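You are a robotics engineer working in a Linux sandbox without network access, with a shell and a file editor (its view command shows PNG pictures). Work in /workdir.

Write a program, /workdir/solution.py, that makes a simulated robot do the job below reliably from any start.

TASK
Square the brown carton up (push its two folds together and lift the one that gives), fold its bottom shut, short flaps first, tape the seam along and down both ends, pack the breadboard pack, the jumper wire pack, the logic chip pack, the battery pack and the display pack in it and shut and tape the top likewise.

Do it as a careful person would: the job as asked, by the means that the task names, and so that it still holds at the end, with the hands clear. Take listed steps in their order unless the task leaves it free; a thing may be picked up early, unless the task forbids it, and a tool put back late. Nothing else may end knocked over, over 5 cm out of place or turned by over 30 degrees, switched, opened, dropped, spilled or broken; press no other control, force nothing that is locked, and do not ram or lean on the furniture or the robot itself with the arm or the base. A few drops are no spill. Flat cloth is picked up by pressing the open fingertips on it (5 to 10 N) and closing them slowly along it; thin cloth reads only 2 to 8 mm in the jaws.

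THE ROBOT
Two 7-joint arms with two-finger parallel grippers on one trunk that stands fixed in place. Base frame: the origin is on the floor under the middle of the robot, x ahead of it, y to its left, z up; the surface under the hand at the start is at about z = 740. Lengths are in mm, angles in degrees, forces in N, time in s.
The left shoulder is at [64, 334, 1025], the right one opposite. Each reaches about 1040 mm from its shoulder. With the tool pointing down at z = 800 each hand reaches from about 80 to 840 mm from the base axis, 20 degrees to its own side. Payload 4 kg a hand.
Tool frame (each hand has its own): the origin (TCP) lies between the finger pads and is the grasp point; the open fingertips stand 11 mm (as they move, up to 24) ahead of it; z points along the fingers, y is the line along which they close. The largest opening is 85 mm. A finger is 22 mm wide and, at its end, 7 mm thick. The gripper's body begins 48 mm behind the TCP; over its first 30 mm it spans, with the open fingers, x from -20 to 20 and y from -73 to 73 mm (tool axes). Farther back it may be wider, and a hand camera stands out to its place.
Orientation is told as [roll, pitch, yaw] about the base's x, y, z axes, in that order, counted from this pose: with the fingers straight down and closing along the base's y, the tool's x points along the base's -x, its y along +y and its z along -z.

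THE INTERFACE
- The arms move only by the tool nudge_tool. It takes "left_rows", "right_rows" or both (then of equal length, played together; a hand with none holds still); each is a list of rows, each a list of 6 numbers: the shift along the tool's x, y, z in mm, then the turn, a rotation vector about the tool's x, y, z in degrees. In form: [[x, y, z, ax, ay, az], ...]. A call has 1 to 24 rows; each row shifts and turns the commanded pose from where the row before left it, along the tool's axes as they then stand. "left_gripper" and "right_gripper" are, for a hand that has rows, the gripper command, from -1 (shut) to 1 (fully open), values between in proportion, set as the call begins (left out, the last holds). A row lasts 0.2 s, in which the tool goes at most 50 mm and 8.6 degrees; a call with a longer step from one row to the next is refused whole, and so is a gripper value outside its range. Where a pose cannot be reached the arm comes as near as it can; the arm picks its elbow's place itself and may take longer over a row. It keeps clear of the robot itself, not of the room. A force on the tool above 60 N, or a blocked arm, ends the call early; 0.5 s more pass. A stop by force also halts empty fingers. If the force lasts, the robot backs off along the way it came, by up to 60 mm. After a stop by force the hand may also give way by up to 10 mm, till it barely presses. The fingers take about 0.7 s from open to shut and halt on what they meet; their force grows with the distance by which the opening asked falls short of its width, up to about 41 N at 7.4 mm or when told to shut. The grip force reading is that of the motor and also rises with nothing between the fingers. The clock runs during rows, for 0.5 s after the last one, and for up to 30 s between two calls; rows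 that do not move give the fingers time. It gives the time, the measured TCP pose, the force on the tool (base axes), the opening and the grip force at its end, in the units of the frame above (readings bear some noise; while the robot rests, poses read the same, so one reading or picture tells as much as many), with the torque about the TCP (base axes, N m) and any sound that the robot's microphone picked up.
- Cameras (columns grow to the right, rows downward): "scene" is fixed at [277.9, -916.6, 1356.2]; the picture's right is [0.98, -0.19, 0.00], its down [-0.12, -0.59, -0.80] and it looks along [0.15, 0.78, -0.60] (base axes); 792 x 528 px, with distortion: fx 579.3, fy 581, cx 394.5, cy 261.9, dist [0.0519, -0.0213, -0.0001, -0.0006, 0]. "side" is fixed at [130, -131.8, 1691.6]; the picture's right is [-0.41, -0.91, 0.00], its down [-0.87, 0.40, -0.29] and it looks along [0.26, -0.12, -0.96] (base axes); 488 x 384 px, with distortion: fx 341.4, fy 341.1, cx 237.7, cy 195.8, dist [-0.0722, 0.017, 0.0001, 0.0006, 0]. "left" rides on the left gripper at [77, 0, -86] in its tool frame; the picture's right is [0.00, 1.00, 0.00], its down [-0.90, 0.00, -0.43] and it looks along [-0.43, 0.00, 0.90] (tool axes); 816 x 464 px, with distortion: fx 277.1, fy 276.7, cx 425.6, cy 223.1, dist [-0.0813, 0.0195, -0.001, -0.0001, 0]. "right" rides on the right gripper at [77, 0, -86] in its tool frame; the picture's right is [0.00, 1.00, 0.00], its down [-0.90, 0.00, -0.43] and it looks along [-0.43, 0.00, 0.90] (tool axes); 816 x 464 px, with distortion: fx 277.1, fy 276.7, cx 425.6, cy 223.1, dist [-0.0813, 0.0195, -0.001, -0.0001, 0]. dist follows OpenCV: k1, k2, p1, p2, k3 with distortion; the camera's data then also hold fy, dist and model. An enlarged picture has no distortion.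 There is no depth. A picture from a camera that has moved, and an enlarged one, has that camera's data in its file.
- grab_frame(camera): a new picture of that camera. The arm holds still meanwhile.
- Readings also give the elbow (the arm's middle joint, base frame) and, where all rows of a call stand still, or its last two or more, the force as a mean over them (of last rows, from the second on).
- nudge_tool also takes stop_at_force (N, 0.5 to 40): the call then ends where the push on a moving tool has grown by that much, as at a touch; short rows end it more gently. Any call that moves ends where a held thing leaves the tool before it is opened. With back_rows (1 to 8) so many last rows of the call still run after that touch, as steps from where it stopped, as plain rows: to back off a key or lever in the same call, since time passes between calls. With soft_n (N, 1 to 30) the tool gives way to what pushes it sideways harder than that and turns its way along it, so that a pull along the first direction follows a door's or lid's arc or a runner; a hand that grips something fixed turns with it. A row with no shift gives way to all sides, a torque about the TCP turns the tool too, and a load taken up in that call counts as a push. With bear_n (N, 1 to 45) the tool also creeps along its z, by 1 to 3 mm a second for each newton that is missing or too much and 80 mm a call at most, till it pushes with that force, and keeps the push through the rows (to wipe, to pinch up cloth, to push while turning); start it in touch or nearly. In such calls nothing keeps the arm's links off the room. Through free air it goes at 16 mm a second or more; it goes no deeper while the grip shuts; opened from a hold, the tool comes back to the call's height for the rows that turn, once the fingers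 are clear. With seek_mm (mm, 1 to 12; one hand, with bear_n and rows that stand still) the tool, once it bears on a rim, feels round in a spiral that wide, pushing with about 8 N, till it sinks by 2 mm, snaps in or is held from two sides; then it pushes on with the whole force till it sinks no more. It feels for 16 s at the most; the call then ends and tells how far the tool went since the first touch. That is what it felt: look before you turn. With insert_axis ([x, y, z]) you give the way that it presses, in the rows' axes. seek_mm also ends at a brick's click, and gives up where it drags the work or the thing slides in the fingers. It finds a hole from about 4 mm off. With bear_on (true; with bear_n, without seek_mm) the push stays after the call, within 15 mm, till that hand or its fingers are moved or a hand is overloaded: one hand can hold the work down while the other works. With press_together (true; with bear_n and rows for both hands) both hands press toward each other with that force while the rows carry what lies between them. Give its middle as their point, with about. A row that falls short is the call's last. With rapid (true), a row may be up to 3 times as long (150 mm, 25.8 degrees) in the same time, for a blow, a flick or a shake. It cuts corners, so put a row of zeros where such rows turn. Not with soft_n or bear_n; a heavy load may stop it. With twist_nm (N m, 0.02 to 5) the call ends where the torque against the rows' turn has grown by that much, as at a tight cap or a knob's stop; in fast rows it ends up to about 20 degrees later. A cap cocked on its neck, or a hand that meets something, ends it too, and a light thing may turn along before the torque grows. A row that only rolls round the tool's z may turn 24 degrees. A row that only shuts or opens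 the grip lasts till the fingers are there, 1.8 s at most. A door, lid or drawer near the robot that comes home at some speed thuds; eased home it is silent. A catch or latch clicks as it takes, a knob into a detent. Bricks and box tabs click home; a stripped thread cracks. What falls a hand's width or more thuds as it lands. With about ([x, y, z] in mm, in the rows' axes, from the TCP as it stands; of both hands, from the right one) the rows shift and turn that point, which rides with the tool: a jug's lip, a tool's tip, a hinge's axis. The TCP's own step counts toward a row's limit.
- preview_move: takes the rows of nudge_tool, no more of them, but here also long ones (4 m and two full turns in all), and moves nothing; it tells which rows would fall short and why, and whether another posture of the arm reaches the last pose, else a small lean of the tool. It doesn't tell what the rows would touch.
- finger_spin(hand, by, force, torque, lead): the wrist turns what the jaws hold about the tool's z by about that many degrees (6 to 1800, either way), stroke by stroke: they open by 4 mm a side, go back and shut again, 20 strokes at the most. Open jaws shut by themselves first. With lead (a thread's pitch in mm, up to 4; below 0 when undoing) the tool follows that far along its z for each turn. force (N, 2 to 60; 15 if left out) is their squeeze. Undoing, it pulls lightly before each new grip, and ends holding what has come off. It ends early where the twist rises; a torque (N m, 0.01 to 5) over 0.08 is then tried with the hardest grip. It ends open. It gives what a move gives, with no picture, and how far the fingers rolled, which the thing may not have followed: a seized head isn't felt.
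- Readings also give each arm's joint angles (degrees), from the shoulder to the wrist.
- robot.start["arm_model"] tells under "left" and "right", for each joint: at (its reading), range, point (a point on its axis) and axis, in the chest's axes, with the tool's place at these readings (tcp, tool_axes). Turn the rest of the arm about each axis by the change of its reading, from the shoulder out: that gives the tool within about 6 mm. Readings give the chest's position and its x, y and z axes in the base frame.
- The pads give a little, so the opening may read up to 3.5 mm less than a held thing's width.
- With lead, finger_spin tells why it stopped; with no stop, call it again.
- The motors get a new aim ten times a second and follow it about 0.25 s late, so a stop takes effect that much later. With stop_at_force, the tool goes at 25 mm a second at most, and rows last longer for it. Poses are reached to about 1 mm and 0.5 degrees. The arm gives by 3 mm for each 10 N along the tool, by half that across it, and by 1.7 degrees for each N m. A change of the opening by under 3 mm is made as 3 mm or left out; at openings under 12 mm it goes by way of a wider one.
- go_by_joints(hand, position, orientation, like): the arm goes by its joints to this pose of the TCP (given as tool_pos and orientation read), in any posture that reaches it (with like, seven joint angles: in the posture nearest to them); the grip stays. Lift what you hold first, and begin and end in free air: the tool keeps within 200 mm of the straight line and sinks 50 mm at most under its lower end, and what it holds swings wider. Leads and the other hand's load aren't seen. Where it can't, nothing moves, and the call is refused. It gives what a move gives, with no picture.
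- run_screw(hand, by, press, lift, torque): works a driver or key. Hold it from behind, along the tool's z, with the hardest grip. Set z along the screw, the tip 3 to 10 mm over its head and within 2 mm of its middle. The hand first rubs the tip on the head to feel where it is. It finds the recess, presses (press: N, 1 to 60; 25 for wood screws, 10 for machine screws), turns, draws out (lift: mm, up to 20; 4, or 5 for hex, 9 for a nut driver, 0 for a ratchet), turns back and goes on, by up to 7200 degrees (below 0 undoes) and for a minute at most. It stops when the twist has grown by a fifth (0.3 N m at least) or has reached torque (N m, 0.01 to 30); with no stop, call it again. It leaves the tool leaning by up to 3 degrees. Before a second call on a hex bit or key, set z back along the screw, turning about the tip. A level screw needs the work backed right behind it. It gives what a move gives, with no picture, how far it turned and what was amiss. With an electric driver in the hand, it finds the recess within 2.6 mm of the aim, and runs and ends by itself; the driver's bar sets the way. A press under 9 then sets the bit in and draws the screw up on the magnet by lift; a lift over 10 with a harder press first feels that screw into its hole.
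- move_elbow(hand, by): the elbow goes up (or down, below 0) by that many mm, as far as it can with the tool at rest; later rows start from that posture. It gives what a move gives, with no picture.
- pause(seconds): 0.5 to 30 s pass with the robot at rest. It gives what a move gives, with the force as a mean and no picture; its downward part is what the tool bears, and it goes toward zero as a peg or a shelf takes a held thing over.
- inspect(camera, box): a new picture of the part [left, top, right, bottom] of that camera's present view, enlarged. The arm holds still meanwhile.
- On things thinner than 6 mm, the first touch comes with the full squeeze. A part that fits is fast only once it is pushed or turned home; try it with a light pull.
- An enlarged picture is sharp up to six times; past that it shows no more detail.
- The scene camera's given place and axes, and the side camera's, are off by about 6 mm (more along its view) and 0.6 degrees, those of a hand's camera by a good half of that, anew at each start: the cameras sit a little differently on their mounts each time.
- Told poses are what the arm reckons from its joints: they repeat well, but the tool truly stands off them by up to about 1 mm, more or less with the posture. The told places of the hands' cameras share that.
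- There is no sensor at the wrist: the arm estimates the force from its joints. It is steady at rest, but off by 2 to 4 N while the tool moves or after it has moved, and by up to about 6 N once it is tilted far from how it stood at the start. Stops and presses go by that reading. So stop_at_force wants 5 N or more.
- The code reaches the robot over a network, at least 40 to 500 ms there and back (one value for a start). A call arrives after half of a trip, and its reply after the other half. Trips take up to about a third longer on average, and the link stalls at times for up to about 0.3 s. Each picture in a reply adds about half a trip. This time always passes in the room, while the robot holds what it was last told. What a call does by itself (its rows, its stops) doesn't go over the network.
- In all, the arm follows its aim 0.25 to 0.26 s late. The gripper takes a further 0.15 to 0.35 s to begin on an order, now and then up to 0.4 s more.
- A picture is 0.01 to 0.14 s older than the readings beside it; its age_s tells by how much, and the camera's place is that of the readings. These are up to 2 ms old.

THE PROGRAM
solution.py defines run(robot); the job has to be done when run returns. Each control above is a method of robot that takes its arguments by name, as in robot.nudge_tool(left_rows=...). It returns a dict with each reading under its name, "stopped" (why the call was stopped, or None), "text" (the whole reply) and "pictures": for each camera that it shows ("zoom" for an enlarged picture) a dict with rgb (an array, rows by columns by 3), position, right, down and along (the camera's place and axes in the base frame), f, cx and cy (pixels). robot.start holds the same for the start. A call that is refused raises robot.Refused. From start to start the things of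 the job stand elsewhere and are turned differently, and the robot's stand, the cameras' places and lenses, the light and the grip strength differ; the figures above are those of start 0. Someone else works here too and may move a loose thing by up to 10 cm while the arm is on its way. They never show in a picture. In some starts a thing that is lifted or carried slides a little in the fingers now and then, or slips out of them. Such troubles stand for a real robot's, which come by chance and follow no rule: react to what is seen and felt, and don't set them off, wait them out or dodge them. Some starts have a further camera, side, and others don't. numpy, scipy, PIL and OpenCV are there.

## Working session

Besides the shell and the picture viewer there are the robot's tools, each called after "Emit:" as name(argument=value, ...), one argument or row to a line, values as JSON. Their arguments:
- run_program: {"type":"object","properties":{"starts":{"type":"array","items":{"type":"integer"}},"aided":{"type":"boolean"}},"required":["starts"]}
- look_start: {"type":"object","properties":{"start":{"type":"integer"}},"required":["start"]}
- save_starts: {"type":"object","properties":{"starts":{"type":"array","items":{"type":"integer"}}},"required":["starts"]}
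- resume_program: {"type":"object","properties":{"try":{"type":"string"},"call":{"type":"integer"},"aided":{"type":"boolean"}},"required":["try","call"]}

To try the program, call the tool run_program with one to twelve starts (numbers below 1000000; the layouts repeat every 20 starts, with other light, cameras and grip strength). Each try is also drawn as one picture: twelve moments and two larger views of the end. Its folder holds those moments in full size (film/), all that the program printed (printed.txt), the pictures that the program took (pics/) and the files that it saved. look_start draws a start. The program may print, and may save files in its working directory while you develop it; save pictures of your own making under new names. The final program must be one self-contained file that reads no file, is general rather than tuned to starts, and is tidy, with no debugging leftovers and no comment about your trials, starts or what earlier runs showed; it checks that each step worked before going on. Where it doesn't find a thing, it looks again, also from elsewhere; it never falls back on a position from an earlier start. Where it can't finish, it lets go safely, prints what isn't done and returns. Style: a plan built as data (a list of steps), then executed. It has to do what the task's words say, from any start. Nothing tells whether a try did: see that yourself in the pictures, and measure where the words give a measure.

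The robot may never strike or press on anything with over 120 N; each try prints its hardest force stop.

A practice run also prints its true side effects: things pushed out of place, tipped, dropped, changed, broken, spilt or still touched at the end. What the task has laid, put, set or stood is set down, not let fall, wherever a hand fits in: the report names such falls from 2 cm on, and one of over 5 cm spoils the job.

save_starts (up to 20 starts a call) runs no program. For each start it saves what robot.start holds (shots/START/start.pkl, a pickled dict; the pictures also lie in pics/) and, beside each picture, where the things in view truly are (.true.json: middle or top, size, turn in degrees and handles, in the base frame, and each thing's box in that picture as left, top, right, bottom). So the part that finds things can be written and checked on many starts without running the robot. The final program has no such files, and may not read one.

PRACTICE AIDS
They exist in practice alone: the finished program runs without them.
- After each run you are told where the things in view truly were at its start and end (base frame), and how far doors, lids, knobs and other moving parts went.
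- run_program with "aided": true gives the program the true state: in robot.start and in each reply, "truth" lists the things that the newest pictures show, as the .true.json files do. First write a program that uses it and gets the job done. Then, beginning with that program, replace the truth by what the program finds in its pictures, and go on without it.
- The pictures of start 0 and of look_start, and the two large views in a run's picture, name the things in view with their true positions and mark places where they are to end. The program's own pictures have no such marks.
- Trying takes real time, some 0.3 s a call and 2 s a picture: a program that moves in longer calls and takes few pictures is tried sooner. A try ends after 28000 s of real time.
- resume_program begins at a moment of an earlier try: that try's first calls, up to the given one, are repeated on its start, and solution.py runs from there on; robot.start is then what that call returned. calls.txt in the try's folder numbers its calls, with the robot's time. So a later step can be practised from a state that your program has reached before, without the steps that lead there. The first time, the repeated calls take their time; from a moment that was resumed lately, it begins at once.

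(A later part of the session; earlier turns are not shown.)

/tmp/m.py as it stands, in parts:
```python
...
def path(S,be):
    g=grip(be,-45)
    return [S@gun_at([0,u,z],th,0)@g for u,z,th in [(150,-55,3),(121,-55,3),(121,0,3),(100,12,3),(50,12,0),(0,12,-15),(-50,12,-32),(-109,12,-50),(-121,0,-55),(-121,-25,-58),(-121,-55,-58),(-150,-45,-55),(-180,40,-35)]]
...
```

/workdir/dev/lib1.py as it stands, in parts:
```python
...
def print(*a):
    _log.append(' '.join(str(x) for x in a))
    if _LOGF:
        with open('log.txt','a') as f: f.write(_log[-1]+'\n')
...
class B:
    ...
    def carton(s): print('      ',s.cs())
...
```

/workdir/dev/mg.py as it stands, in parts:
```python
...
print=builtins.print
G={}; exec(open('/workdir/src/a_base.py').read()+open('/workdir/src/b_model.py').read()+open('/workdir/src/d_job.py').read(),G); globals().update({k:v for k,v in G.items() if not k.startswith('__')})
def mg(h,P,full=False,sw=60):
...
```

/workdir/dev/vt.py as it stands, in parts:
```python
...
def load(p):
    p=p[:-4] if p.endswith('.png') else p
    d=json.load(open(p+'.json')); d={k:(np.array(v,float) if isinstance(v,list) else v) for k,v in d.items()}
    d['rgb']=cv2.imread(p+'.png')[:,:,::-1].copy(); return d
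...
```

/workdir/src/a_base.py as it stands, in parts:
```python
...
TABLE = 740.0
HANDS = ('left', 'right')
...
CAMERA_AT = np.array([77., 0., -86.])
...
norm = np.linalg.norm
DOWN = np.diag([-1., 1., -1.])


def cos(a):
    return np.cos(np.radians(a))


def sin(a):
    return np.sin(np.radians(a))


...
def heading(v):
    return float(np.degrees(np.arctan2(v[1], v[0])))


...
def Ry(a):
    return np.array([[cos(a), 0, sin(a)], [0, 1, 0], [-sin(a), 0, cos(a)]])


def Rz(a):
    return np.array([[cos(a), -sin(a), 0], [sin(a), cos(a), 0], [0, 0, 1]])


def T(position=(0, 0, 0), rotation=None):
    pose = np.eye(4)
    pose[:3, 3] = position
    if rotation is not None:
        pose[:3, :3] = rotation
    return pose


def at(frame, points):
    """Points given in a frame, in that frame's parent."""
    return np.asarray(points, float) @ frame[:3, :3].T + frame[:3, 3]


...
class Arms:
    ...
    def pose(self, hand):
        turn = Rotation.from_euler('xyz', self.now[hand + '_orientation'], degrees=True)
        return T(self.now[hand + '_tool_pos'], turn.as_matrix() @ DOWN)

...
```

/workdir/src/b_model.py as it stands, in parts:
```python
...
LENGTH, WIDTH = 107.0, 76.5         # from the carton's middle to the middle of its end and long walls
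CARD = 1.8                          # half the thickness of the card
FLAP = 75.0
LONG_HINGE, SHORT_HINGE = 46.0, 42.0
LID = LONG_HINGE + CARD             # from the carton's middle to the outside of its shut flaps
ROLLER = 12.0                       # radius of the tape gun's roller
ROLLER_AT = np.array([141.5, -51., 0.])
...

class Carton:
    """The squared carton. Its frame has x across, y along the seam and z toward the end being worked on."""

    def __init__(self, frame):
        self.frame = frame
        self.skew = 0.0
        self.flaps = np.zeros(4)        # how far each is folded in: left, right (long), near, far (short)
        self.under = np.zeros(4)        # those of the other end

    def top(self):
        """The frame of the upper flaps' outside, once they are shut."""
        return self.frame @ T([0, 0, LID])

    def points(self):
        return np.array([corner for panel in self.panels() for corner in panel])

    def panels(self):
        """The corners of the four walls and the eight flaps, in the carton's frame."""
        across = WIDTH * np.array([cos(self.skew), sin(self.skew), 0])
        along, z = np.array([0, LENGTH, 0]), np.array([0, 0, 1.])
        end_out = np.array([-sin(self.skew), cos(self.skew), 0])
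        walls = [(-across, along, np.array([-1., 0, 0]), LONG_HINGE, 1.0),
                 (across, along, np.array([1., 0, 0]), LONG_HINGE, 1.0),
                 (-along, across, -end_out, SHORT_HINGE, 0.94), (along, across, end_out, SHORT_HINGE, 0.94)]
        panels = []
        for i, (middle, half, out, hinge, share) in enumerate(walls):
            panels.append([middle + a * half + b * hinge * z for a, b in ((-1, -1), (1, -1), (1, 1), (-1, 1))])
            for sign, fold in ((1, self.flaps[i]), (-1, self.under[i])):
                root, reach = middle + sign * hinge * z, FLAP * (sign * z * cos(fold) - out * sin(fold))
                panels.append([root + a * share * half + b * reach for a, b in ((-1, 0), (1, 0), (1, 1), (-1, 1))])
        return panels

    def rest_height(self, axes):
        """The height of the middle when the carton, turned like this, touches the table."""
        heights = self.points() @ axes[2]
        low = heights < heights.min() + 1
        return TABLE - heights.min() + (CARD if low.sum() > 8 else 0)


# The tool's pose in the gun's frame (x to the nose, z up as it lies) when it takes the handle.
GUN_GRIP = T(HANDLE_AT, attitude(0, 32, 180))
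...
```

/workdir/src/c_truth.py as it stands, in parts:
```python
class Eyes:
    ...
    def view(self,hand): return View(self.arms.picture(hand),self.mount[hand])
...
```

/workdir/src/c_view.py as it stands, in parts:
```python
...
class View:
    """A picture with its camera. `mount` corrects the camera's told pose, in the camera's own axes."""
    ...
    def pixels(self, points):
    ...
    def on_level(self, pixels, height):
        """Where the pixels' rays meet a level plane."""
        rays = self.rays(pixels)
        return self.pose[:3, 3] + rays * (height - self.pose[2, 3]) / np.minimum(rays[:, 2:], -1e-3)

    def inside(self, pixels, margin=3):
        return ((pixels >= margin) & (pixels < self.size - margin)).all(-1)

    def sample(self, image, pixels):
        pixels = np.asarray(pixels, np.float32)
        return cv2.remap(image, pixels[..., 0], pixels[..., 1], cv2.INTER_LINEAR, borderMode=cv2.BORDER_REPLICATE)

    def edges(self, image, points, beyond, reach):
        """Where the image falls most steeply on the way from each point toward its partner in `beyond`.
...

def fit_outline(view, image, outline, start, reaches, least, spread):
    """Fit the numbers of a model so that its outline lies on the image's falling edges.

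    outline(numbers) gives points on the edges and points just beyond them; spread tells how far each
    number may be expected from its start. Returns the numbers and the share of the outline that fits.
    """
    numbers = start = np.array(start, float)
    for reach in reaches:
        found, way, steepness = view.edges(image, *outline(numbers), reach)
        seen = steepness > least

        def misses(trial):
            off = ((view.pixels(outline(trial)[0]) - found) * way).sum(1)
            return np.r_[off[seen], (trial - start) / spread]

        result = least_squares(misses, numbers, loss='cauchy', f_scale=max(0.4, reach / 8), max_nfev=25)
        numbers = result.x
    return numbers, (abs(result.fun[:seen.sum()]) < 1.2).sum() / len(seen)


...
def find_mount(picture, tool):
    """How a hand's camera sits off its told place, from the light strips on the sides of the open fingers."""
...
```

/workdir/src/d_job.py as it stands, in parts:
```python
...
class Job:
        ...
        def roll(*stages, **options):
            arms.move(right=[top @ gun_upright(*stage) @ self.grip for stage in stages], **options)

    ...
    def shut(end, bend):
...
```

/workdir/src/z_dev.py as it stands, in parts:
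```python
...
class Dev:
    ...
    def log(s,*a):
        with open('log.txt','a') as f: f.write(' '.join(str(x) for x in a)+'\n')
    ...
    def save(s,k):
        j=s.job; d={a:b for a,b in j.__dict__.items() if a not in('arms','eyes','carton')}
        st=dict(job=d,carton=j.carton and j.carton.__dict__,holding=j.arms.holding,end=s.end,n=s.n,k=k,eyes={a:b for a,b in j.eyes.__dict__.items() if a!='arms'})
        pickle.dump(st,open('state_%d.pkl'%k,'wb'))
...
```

View /workdir/view/a.png

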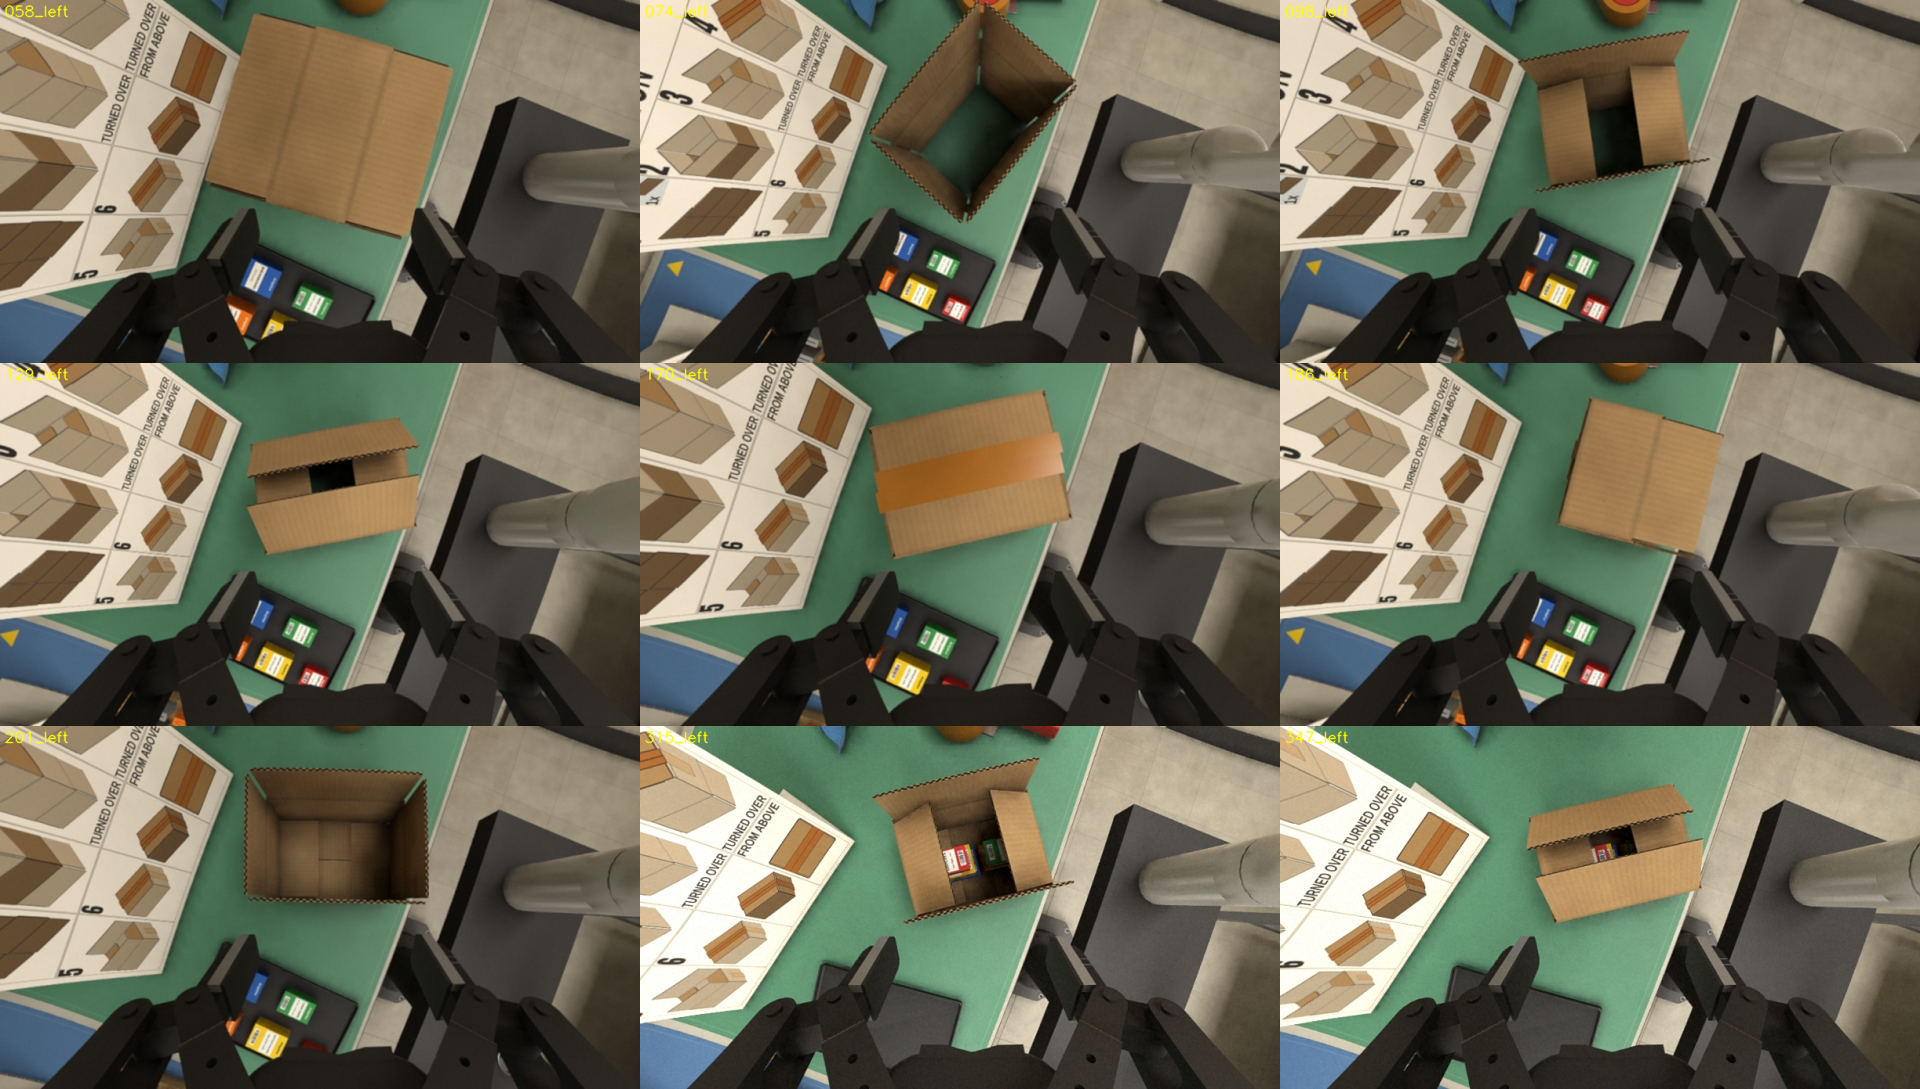

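```bash
cd /workdir && cat dev/vt.py | head -20; cat > dev/data.py <<'E'
import sys,glob,json,pickle,re,os,time,numpy as np,cv2,builtins
from PIL import Image
np.set_printoptions(precision=1,suppress=True,linewidth=170)
def f1(v): return '('+','.join('%.1f'%x for x in v)+')'
G={}; exec(''.join(open('/workdir/src/%s.py'%n).read() for n in('a_base','b_model','c_view','c_eyes')),G); globals().update({k:v for k,v in G.items() if not k.startswith('__')})
def pic(f):
    d=json.load(open(f[:-4]+'.json')); d['rgb']=np.array(Image.open(f).convert('RGB')); return d
def tool(now,h): return T(now[h+'_tool_pos'],Rotation.from_euler('xyz',now[h+'_orientation'],degrees=True).as_matrix()@DOWN)
_M={}
def mounts(run):
    s=int(run.split('start')[1])
    if s not in _M:
        f='/workdir/runs/%s/mounts.pkl'%run
        if os.path.exists(f): _M[s]=pickle.load(open(f,'rb'))
        else:
            st=pickle.load(open('/workdir/shots/%d/start.pkl'%s,'rb')); _M[s]={h:find_mount(st['pictures'][h],tool(st,h))[0] for h in HANDS}; pickle.dump(_M[s],open(f,'wb'))
    return _M[s]
def records(run,hand='left'):
    """kept records with their views"""
    d='/workdir/runs/'+run; K=pickle.load(open(d+'/kept.pkl','rb')); files=[f for f in sorted(glob.glob(d+'/pics/*_%s.png'%hand)) if '/000_' not in f]
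    pos=[np.array(json.load(open(f[:-4]+'.json'))['position']) for f in files]; used=len(files)
    out=[]
    for k in K[::-1]:
        if (k['kind']=='gun' or (k['kind']=='survey' and k['guess']=='right'))!=(hand=='right'): continue
        c=at(tool(k['now'],hand),CAMERA_AT)
        j=[i for i in range(used) if norm(pos[i]-c)<2.5]
        if j: used=j[-1]; k['file']=files[used]; k['run']=run; k['hand']=hand; out.append(k)
    return out[::-1]
def view_of(k): return View(pic(k['file']),mounts(k['run'])[k['hand']])
def carton_truth(run):
    o={}
    for l in open('/workdir/runs/%s/log.txt'%run):
        m=re.match(r'\s+carton #(\d+) (\(.*?\)) yaw (\S+) moved (\(.*?\)) (\S+) skew (\S+) flaps (\(.*?\))',l)
        if m: o[int(m[1])]=dict(mid=np.array(eval(m[2])),dy=float(m[5]),skew=float(m[6]),flaps=np.array(eval(m[7])))
    return o
def montage(ims,cols,w=480,out='/workdir/view/a.png'):
    h=int(w*ims[0].shape[0]/ims[0].shape[1]); ims=[cv2.resize(np.ascontiguousarray(i),(w,h),interpolation=cv2.INTER_AREA) for i in ims]; ims+=[ims[0]*0]*(-len(ims)%cols)
    Image.fromarray(np.vstack([np.hstack(ims[i:i+cols]) for i in range(0,len(ims),cols)]).astype(np.uint8)).save(out)
def dots(view,points,im=None,col=(255,0,255),s=2):
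    im=cv2.resize(view.rgb,None,fx=s,fy=s,interpolation=cv2.INTER_CUBIC) if im is None else im
    for p in view.pixels(points): cv2.circle(im,tuple(np.round((p+.5)*s-.5).astype(int).tolist()),1,col,-1)
    return im
E
python3 - <<'E'
s=open('/workdir/src/b_model.py').read()
old=s[s.index("class Carton:"):s.index("# The tool's pose in the gun's frame")]
new='''class Carton:
    """The carton. Its frame has x across, y along the seam and z toward the end being worked on."""

    def __init__(self, frame, skew=0., flaps=(0, 0, 0, 0), under=(0, 0, 0, 0)):
        self.frame = frame
        self.skew = skew                        # how far it is out of square
        self.flaps = np.array(flaps, float)     # how far each is folded in: left, right (long), near, far (short)
        self.under = np.array(under, float)     # those of the other end

    def top(self):
        """The frame of the upper flaps' outside, once they are shut."""
        return self.frame @ T([0, 0, LID])

    def faces(self):
        """The corners of both faces of the four walls and the eight flaps, in the carton's frame."""
        across, along = np.array([cos(self.skew), sin(self.skew), 0]), np.array([0, 1., 0])
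        middle = np.array([-WIDTH * across, WIDTH * across, -LENGTH * along, LENGTH * along])
        half = np.array([LENGTH * along] * 2 + [WIDTH * across] * 2)
        out = np.array([[-1, 0, 0], [1, 0, 0], [across[1], -across[0], 0], [-across[1], across[0], 0]])
        hinge = np.outer([LONG_HINGE] * 2 + [SHORT_HINGE] * 2, UP)
        panels = [(middle - hinge, half, 2 * hinge, out)]
        for sign, folds in ((1, self.flaps[:, None]), (-1, self.under[:, None])):
            panels.append((middle + sign * hinge, half * [[0.99], [0.99], [0.94], [0.94]],
                           FLAP * (sign * UP * cos(folds) - out * sin(folds)), out * cos(folds) + sign * UP * sin(folds)))
        root, half, reach, normal = (np.concatenate(part) for part in zip(*panels))
        corners = np.stack([root - half, root + half, root + half + reach, root - half + reach], 1)
        return np.concatenate([corners + side * CARD * normal[:, None] for side in (-1, 1)])

    def corners(self):
        return at(self.frame, self.faces())

    def highest(self):
        return self.corners()[..., 2].max()

    def rest_height(self, axes):
        """The height of the middle when the carton, turned like this, touches the table."""
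        return TABLE - (self.faces() @ axes[2]).min()

    def varied(self, numbers):
        """The carton shifted in x and y, turned, skewed and with its flaps folded further by these numbers."""
        skew = self.skew + numbers[3]
        rise = WIDTH * (cos(skew) - cos(self.skew)) * abs(self.frame[2, 0])
        frame = T(self.frame[:3, 3] + [numbers[0], numbers[1], rise], Rz(numbers[2]) @ self.frame[:3, :3])
        return Carton(frame, skew, self.flaps + numbers[4:], self.under)


def flat_carton(place, yaw):
    """The carton as it lies flat, with its bottom toward the robot."""
    return Carton(T(np.r_[place, TABLE + CARD + WIDTH * cos(FLAT)], Rz(yaw) @ Ry(-90)), FLAT)


'''
s=s.replace(old,new).replace("ROLLER = 12.0 ","FLAT = -87.0                        # the skew of the flat carton\nROLLER = 12.0 ")
open('/workdir/src/b_model.py','w').write(s)
s=open('/workdir/src/a_base.py').read()
s=s.replace("DOWN = np.diag([-1., 1., -1.])\n","UP = np.array([0, 0, 1.])\nDOWN = np.diag([-1., 1., -1.])\n")
open('/workdir/src/a_base.py','w').write(s)
s=open('/workdir/src/c_eyes.py').read()
s+='''def card_mask(view):
    red, green, blue = np.moveaxis(view.smooth, 2, 0)
    return (red > 1.14 * green) & (red > 1.55 * blue) & (red > 15)


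def along_edges(corners, count):
    """Points on the edges of four-cornered faces, and the edges' directions there."""
    ways = np.roll(corners, -1, 1) - corners
    shares = (np.arange(count)[:, None] + 0.5) / count
    return corners[:, :, None] + ways[:, :, None] * shares, np.repeat(ways[:, :, None], count, 2)


def silhouette(view, corners, scale):
    """A picture, at this scale, of where these faces are seen."""
    image = np.zeros((view.size[::-1] * scale).astype(int), np.uint8)
    rims = np.linspace(corners, np.roll(corners, -1, 1), 4, endpoint=False, axis=2)
    for rim in view.pixels(rims).reshape(len(corners), -1, 2):
        cv2.fillPoly(image, [np.round(((np.clip(rim, -999, 1999) + 0.5) * scale - 0.5) * 16).astype(np.int32)], 1, shift=4)
    return image


def place_roughly(view, mask, corners_at, height, yaws, reach):
    """The shift and the turn at which a model covers most of a mask and least of what lies round it."""
    scale, numbers = 0.25, np.zeros(3)
    small = cv2.resize(mask.astype(np.float32), None, fx=scale, fy=scale, interpolation=cv2.INTER_AREA) - 0.4
    for reach, turns in ((reach, yaws), (30, (-6, -3, 0, 3, 6)), (10, (-2, 0, 2))):
        middle = np.r_[corners_at(numbers)[..., :2].mean((0, 1)), height]
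        pixel = view.pixels(middle)[0]
        pad = int(reach * scale * view.lens[0, 0] / norm(middle - view.pose[:3, 3])) + 1
        wide, tried = np.pad(small, pad), []
        for turn in turns:
            inner = silhouette(view, corners_at(numbers + [0, 0, turn]), scale)
            shape = 2. * inner - cv2.dilate(inner, np.ones((7, 7), np.uint8))
            _, score, _, where = cv2.minMaxLoc(cv2.matchTemplate(wide, shape.astype(np.float32), cv2.TM_CCORR))
            tried.append((score - 0.2 * abs(numbers[2] + turn), turn, where))
        _, turn, where = max(tried)
        numbers += np.r_[(view.on_level(pixel + (np.array(where) - pad) / scale, height)[0] - middle)[:2], turn]
    return numbers


def fit_silhouette(view, image, corners_at, start, spread, reaches, least):
    """Fit a model's numbers so that its silhouette lies on the image's falling edges."""
    numbers = np.array(start, float)
    for reach in reaches:
        corners = corners_at(numbers)
        points, ways = (part.reshape(-1, 3) for part in along_edges(corners, 12))
        rays = points - view.pose[:3, 3]
        out = np.cross(ways, rays)
        out *= (norm(rays, axis=1) / np.maximum(norm(out, axis=1), 1e-9) / view.lens[0, 0])[:, None]
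        covered = silhouette(view, corners, 2)
        left, right, far_left, far_right = (
            view.sample(covered, 2 * view.pixels(points + k * out)[None] + 0.5)[0] > 0 for k in (1.2, -1.2, 5, -5))
        rim = ((~left & ~far_left & right & far_right) | (~right & ~far_right & left & far_left)) & view.inside(view.pixels(points))
        beyond = (out * np.where(left, -1, 1)[:, None])[rim]
        if rim.sum() < 20:
            return numbers, 0.

        def outline(trial):
            found = along_edges(corners_at(trial), 12)[0].reshape(-1, 3)[rim]
            return found, found + beyond

        numbers, share = fit_outline(view, image, outline, numbers, (reach,), least, spread, start)
    dev_rim[:] = [outline(numbers)[0]]  #dev
    return numbers, share


def carton_in(view, guess, reach=130, yaws=range(-30, 31, 6)):
    """The carton as the picture shows it, and the share of its outline that fits."""
    mask = card_mask(view)
    red, green, blue = np.moveaxis(view.smooth, 2, 0)
    warmth = 2 * red - green - blue
    rough = place_roughly(view, mask, lambda numbers: guess.varied(np.r_[numbers, np.zeros(5)]).corners(),
                          (guess.highest() + guess.frame[2, 3]) / 2, yaws, reach)
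    spread = np.r_[30, 30, 10, 1.0, np.where(abs(guess.flaps - 45) < 38, 2, 0.1)]
    least = 0.1 * np.median(warmth[mask]) if mask.any() else 5
    numbers, share = fit_silhouette(view, warmth, lambda numbers: guess.varied(numbers).corners(),
                                    np.r_[rough, np.zeros(5)], spread, (10, 6, 4, 3), least)
    return guess.varied(numbers), share


dev_rim = []  #dev
'''
open('/workdir/src/c_eyes.py','w').write(s)
s=open('/workdir/src/c_view.py').read()
s=s.replace("def fit_outline(view, image, outline, start, reaches, least, spread):","def fit_outline(view, image, outline, start, reaches, least, spread, expected=None):")
s=s.replace("    numbers = start = np.array(start, float)\n","    numbers = np.array(start, float)\n    expected = numbers if expected is None else expected\n").replace("(trial - start) / spread","(trial - expected) / spread").replace("may be expected from its start","may lie from the one expected")
open('/workdir/src/c_view.py','w').write(s)
E
cat > dev/v_carton.py <<'E'
from data import *
rng=np.random.default_rng(0); ims=[]; big=len(sys.argv)>1
for run in ['044_start13','044_start2','045_start2','042_start17']:
    TR=carton_truth(run); lastf=None
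    for k in records(run):
        if k['kind']!='carton': continue
        n=min(x for x in TR if x>=k['n']); t=TR[n]; g=k['guess']; c=Carton(g['frame'],g['skew'],g['flaps'],g['under']); v=view_of(k)
        if lastf is not None and norm(v.pose-lastf)<.5 and k['n']-ln<3: continue
        lastf=v.pose; ln=k['n']
        c0=c.varied(np.r_[rng.uniform(-70,70,2),rng.uniform(-20,20),np.zeros(5)]) if big else c
        t0=time.time(); f,sh=carton_in(v,c0); D=f.frame[:3,:3]@c.frame[:3,:3].T
        print(run[:3],run[9:],k['n'],'share %.2f'%sh,'d',f1((f.frame[:3,3]-t['mid'])),'yaw %.1f skew %.1f'%(heading(D[:,0])-t['dy'],f.skew-t['skew']),f1(f.flaps-t['flaps']),t['flaps'].round(),'%.1fs'%(time.time()-t0))
        if run=='044_start13' or k['n'] in(263,272,302): ims.append(dots(v,dev_rim[0])[:640,500:1200])
montage(ims,4,480)
E
./py dev/v_carton.py
```

```text
import numpy as np, cv2, json, sys
sys.path.insert(0,'/workdir/dev')
from lib0 import project
def load(p):
    p=p[:-4] if p.endswith('.png') else p
    d=json.load(open(p+'.json')); d={k:(np.array(v,float) if isinstance(v,list) else v) for k,v in d.items()}
    d['rgb']=cv2.imread(p+'.png')[:,:,::-1].copy(); return d
def ray(pic,uv):
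    uv=np.atleast_2d(np.array(uv,float))
    K=np.array([[pic['f'],0,pic['cx']],[0,pic.get('fy',pic['f']),pic['cy']],[0,0,1]])
    n=cv2.undistortPointsIter(uv.reshape(-1,1,2),K,np.array(pic.get('dist',np.zeros(5)),float),None,None,(3,30,1e-8)).reshape(-1,2)
    d=n[:,:1]*pic['right']+n[:,1:]*pic['down']+pic['along']
    return d/np.linalg.norm(d,axis=1,keepdims=True)
def onz(pic,uv,z):
    d=ray(pic,uv); return pic['position']+d*((z-pic['position'][2])/d[:,2:])
def tri(obs):
    A=np.zeros((3,3));b=np.zeros(3)
    for pic,uv in obs:
        d=ray(pic,uv)[0]; M=np.eye(3)-np.outer(d,d); A+=M; b+=M@pic['position']
    P=np.linalg.solve(A,b); return P,[np.round(project(p,P)[0]-uv,1) for p,uv in obs]
044 13 43 share 0.81 d (-1.3,-8.7,-1.2) yaw 0.1 skew 6.0 (-0.0,0.0,0.0,0.0) [ 0.  0.  0. -0.] 0.2s
044 13 55 share 0.79 d (0.4,-0.8,0.0) yaw 0.2 skew -0.4 (-0.8,0.0,-0.0,0.0) [ 1.  0. -0. -0.] 0.2s
044 13 65 share 0.64 d (0.1,-1.0,0.0) yaw 1.7 skew -1.9 (0.1,-0.0,-0.2,6.8) [ 1.  0. 75. 74.] 0.3s
044 13 74 share 0.64 d (0.1,-1.1,0.0) yaw 2.5 skew -2.7 (-0.0,0.2,-0.2,1.8) [ 1. -0. 75. 74.] 0.3s
044 13 101 share 0.68 d (-0.7,-0.5,0.0) yaw 0.5 skew -0.4 (7.9,5.5,-0.8,-0.8) [52. 52. 89. 89.] 0.3s
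044 13 137 share 0.65 d (-0.1,-0.4,0.0) yaw 0.1 skew 0.3 (-0.3,-0.1,-0.0,-0.0) [90. 90. 90. 90.] 0.3s
044 13 151 share 0.63 d (-0.1,-2.1,2.1) yaw -0.2 skew 1.6 (0.1,0.1,0.1,0.0) [90. 90. 90. 90.] 0.3s
044 13 165 share 0.42 d (-2.3,4.5,0.6) yaw 1.1 skew -0.6 (0.5,-0.7,-0.4,0.0) [-0.  1.  0. -0.] 0.2s
044 13 174 share 0.88 d (-0.4,-0.5,0.0) yaw -0.0 skew -0.1 (-0.0,-0.0,0.0,0.0) [-0. -0.  0. -0.] 0.2s
044 2 42 share 0.77 d (1.1,-6.7,-1.4) yaw 0.1 skew 7.2 (0.0,-0.0,0.0,0.0) [0. 0. 0. 0.] 0.1s
044 2 54 share 0.75 d (2.3,2.9,0.0) yaw -0.1 skew 0.2 (-0.6,0.0,-0.0,1.1) [ 1.  0. -0.  0.] 0.2s
044 2 64 share 0.65 d (1.3,2.4,0.0) yaw -0.3 skew 0.2 (-0.0,-0.0,-0.2,11.1) [ 1.  0. 74. 75.] 0.3s
044 2 73 share 0.70 d (2.2,2.5,0.0) yaw 2.4 skew -2.3 (0.0,0.2,-0.8,1.8) [ 1. -0. 74. 74.] 0.3s
044 2 101 share 0.65 d (1.5,2.1,0.0) yaw 0.1 skew -0.3 (9.1,6.0,-0.3,-0.3) [52. 52. 88. 88.] 0.1s
044 2 138 share 0.68 d (2.0,2.0,0.0) yaw 0.1 skew 0.1 (-0.3,-0.2,-0.0,0.0) [90. 90. 90. 90.] 0.1s
044 2 152 share 0.67 d (1.1,-0.8,1.4) yaw -0.1 skew 3.7 (0.0,0.1,-0.0,0.0) [90. 90. 90. 90.] 0.1s
044 2 166 share 0.49 d (0.4,3.7,0.8) yaw -0.9 skew 0.6 (-0.1,-1.1,-0.4,0.0) [ 0.  1.  0. -0.] 0.2s
044 2 175 share 0.80 d (3.2,1.1,0.8) yaw -0.0 skew -0.0 (-1.3,1.3,0.8,0.0) [ 0. -0.  0. -0.] 0.2s
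045 2 251 share 0.81 d (0.8,0.0,0.8) yaw 0.1 skew 0.1 (-0.0,-0.3,2.0,-1.4) [0. 0. 0. 1.] 0.1s
045 2 252 share 0.84 d (1.9,2.4,0.8) yaw 0.2 skew 0.1 (-0.0,-0.0,0.0,0.6) [0. 0. 0. 1.] 0.1s
045 2 263 share 0.64 d (1.7,2.7,0.8) yaw 1.0 skew 0.3 (-0.0,-0.0,2.6,2.6) [ 0.  0. 59. 59.] 0.2s
045 2 272 share 0.62 d (3.0,1.2,0.8) yaw 1.2 skew -0.5 (-0.0,0.2,0.2,0.2) [ 0. -0. 59. 59.] 0.2s
045 2 302 share 0.72 d (0.9,2.0,0.8) yaw -0.1 skew 0.1 (8.8,6.5,0.1,0.1) [51. 51. 88. 88.] 0.1s
045 2 341 share 0.57 d (2.2,2.2,0.8) yaw 0.4 skew -0.1 (-0.3,-0.2,-0.0,0.0) [90. 90. 90. 90.] 0.2s
042 17 19 share 0.68 d (1.2,-20.5,-1.5) yaw 0.1 skew 15.8 (-0.0,0.0,0.0,0.0) [ 0.  0.  0. -0.] 0.1s
042 17 31 share 0.85 d (-1.9,-0.8,0.0) yaw -0.1 skew -0.2 (-0.1,-0.0,0.0,-0.0) [ 0.  0. -0. -0.] 0.1s
042 17 39 share 0.79 d (-1.3,-1.3,0.0) yaw 0.4 skew -0.4 (-0.9,0.3,0.0,-0.0) [ 0. -0. -0. -0.] 0.1s
042 17 48 share 0.65 d (-3.8,0.2,0.0) yaw 0.9 skew -1.1 (0.8,-1.8,0.3,5.8) [-1. -1. 75. 74.] 0.1s
042 17 56 share 0.71 d (-1.1,-1.6,0.0) yaw 1.5 skew -1.7 (-0.0,-0.8,0.2,2.0) [-1. -0. 75. 74.] 0.1s
042 17 84 share 0.68 d (-3.4,-1.3,0.0) yaw 0.2 skew -0.3 (8.0,6.4,-0.8,-0.8) [52. 52. 89. 89.] 0.1s
```

View /workdir/view/a.png

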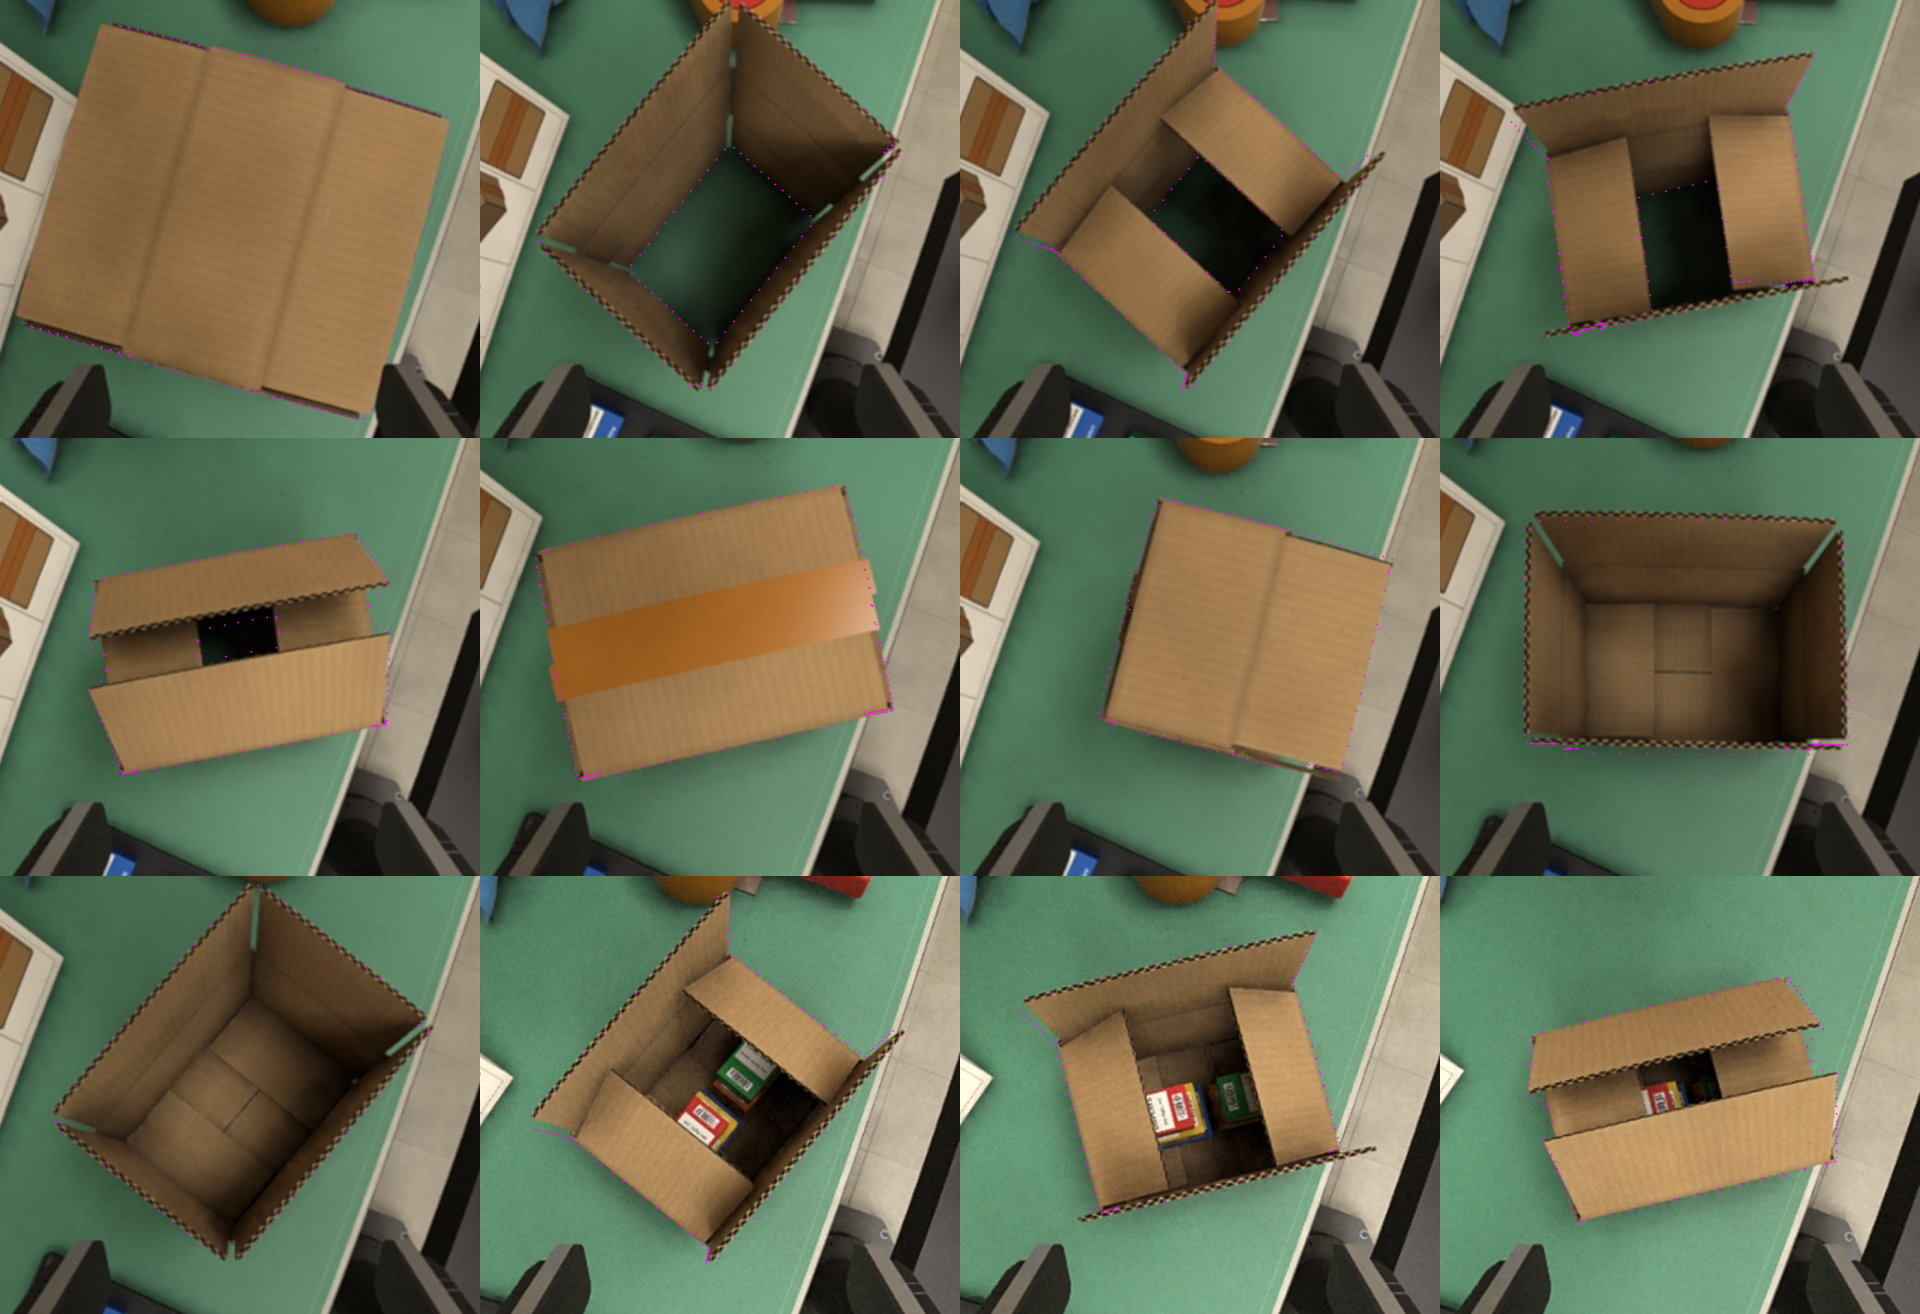

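```bash
cd /workdir && python3 - <<'E'
s=open('/workdir/src/b_model.py').read()
s=s.replace("half * [[0.99], [0.99], [0.94], [0.94]]","half * np.repeat(FLAP_SHARES, 2)[:, None]").replace("LONG_HINGE, SHORT_HINGE =","FLAP_SHARES = 0.96, 0.94            # how much of its wall's width a long and a short flap have\nLONG_HINGE, SHORT_HINGE =")
open('/workdir/src/b_model.py','w').write(s)
s=open('/workdir/src/c_eyes.py').read()
old=s[s.index("        corners = corners_at(numbers)\n        points, ways"):s.index("        def outline(trial):")]
new='''        corners = corners_at(numbers)
        points, ways = (part.reshape(-1, 3) for part in along_edges(corners, 20))
        rays, pixels = points - view.pose[:3, 3], view.pixels(points)
        out = np.cross(ways, rays)
        out *= (norm(rays, axis=1) / np.maximum(norm(out, axis=1), 1e-9) / view.lens[0, 0])[:, None]
        covered = silhouette(view, corners, 2)
        left, right = (view.sample(covered, 2 * np.array([view.pixels(points + side * k * out) for k in (1, 2.5)]) + 0.5)
                       for side in (1, -1))
        rim = np.flatnonzero((abs(left.sum(0, int) - right.sum(0, int)) == 2) & view.inside(pixels))
        rim = rim[np.unique(pixels[rim] // 4, axis=0, return_index=True)[1]]
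        if len(rim) < 20:
            return numbers, 0.
        beyond = (out * np.where(left[0], -1, 1)[:, None])[rim]

'''
s=s.replace(old,new).replace("along_edges(corners_at(trial), 12)","along_edges(corners_at(trial), 20)")
open('/workdir/src/c_eyes.py','w').write(s)
E
cat > /tmp/cal.py <<'E'
from data import *
D=[]
for run in ['044_start13','044_start2','045_start2','042_start17']:
    TR=carton_truth(run)
    for k in records(run):
        if k['kind']!='carton': continue
        n=min(x for x in TR if x>=k['n']); t=TR[n]; g=k['guess']; c=Carton(g['frame'].copy(),t['skew'],t['flaps'],g['under']); c.frame[:2,3]=t['mid'][:2]; c.frame[:3,:3]=Rz(t['dy'])@c.frame[:3,:3]
        if abs(c.frame[2,2])>.9: D.append((view_of(k),c,run))
R=[]
for v,c,run in D:
    r,g,b=np.moveaxis(v.smooth,2,0); w=2*r-g-b
    def cs(n):
        G['FLAP']=75+n[4]; G['FLAP_SHARES']=(.96+n[5]/107,.94+n[6]/76.5); G['LENGTH']=107+n[7]; G['WIDTH']=76.5+n[8]
        return Carton(T([n[0],n[1],n[3]])@c.frame@T(rotation=Rz(n[2])),c.skew,c.flaps,c.under).corners()
    n,sh=fit_silhouette(v,w,cs,np.zeros(9),np.r_[10,10,10,.3,3,3,3,.02,.02],(5,4,3,3),8); R.append(np.r_[n,sh]); print(run[9:],c.flaps.round(),n[:7],'%.2f'%sh)
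E
./py /tmp/cal.py
```

```text
13 [ 1.  0. -0. -0.] [-0.4 -0.6  0.1  2.5 -2.  -1.4 -0.6] 0.79
13 [ 1.  0. -0. -0.] [-0.5 -0.5  0.1  2.7 -2.1 -1.5 -0.7] 0.78
13 [ 1.  0. 75. 74.] [-0.2 -1.   0.1 -0.1  0.7 -0.9  0.3] 0.83
13 [ 1. -0. 75. 74.] [-0.2 -1.  -0.2 -0.5  0.7 -1.   0.1] 0.82
13 [ 1. -0. 75. 74.] [-0.2 -1.1 -0.2 -0.6  0.6 -0.8  0.3] 0.87
13 [52. 52. 89. 89.] [ 0.1 -0.2  0.3  0.1  0.  -0.5 -0. ] 0.84
13 [90. 90. 90. 90.] [-0.4 -0.4  0.1  0.9  0.   5.6 -0. ] 0.56
13 [-0.  1.  0. -0.] [-0.5 -0.6 -0.   0.   0.1 -1.7 -0.2] 0.81
13 [-0. -0.  0. -0.] [-0.7 -0.3  0.  -0.   0.  -1.3 -0.3] 0.96
2 [ 1.  0. -0.  0.] [ 1.9  2.4  0.2 -0.  -0.  -1.7 -0.1] 0.73
2 [ 1.  0. -0.  0.] [ 1.8  2.   0.   0.  -0.1 -1.  -0.2] 0.75
2 [ 1.  0. 74. 75.] [ 1.5  1.9  0.1 -1.2  0.8 -1.   0.1] 0.81
2 [ 1. -0. 74. 74.] [ 2.1  1.8 -0.  -0.6  0.5 -0.9  0.3] 0.92
2 [ 1. -0. 74. 74.] [ 1.9  1.9  0.  -0.4  0.5 -1.  -0. ] 0.89
2 [52. 52. 88. 88.] [ 2.4  2.2  0.2 -1.2  0.5 -0.3 -0. ] 0.91
2 [90. 90. 90. 90.] [ 1.9  1.8  0.  -0.6 20.9  3.2 -0.1] 0.74
2 [ 0.  1.  0. -0.] [ 1.3  2.5  0.  -0.  -1.1 -1.6 -0.2] 0.83
2 [ 0. -0.  0. -0.] [ 1.8  1.9  0.2  0.  -0.9 -1.3 -0.3] 0.89
2 [0. 0. 0. 1.] [ 1.7  1.9  0.2  0.  -0.8 -1.3 -0.4] 0.87
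2 [0. 0. 0. 1.] [ 1.7  1.8  0.2  0.  -0.9 -1.2 -0.3] 0.84
2 [ 0.  0. 59. 59.] [ 1.7  2.   0.  -2.8  2.6 -1.1 -0.1] 0.97
2 [ 0. -0. 59. 59.] [ 2.1  1.8 -0.1 -2.6  1.7 -0.9  0.1] 0.98
2 [ 0. -0. 59. 59.] [ 2.   1.8 -0.1 -2.7  1.8 -1.   0.2] 0.97
2 [51. 51. 88. 88.] [ 1.8  1.8 -0.1 -1.7 -0.1 -0.4  0. ] 0.95
2 [90. 90. 90. 90.] [ 2.1  1.6  0.2 -1.8 -0.1  3.   0. ] 0.76
17 [ 0.  0. -0. -0.] [-2.  -0.6  0.1  1.4 -1.3 -1.4 -0.2] 0.88
17 [ 0. -0. -0. -0.] [-2.  -1.   0.3  1.8 -2.  -0.9 -0.3] 0.74
17 [-1. -1. 75. 74.] [-2.  -0.9  0.2 -0.6  0.7 -0.6  0.2] 0.81
17 [-1. -0. 75. 74.] [-2.  -0.7 -0.1 -1.   0.6 -0.9 -0.1] 0.78
17 [52. 52. 89. 89.] [-2.6 -0.6  0.1 -0.1 -0.2 -0.7  0.1] 0.90
```

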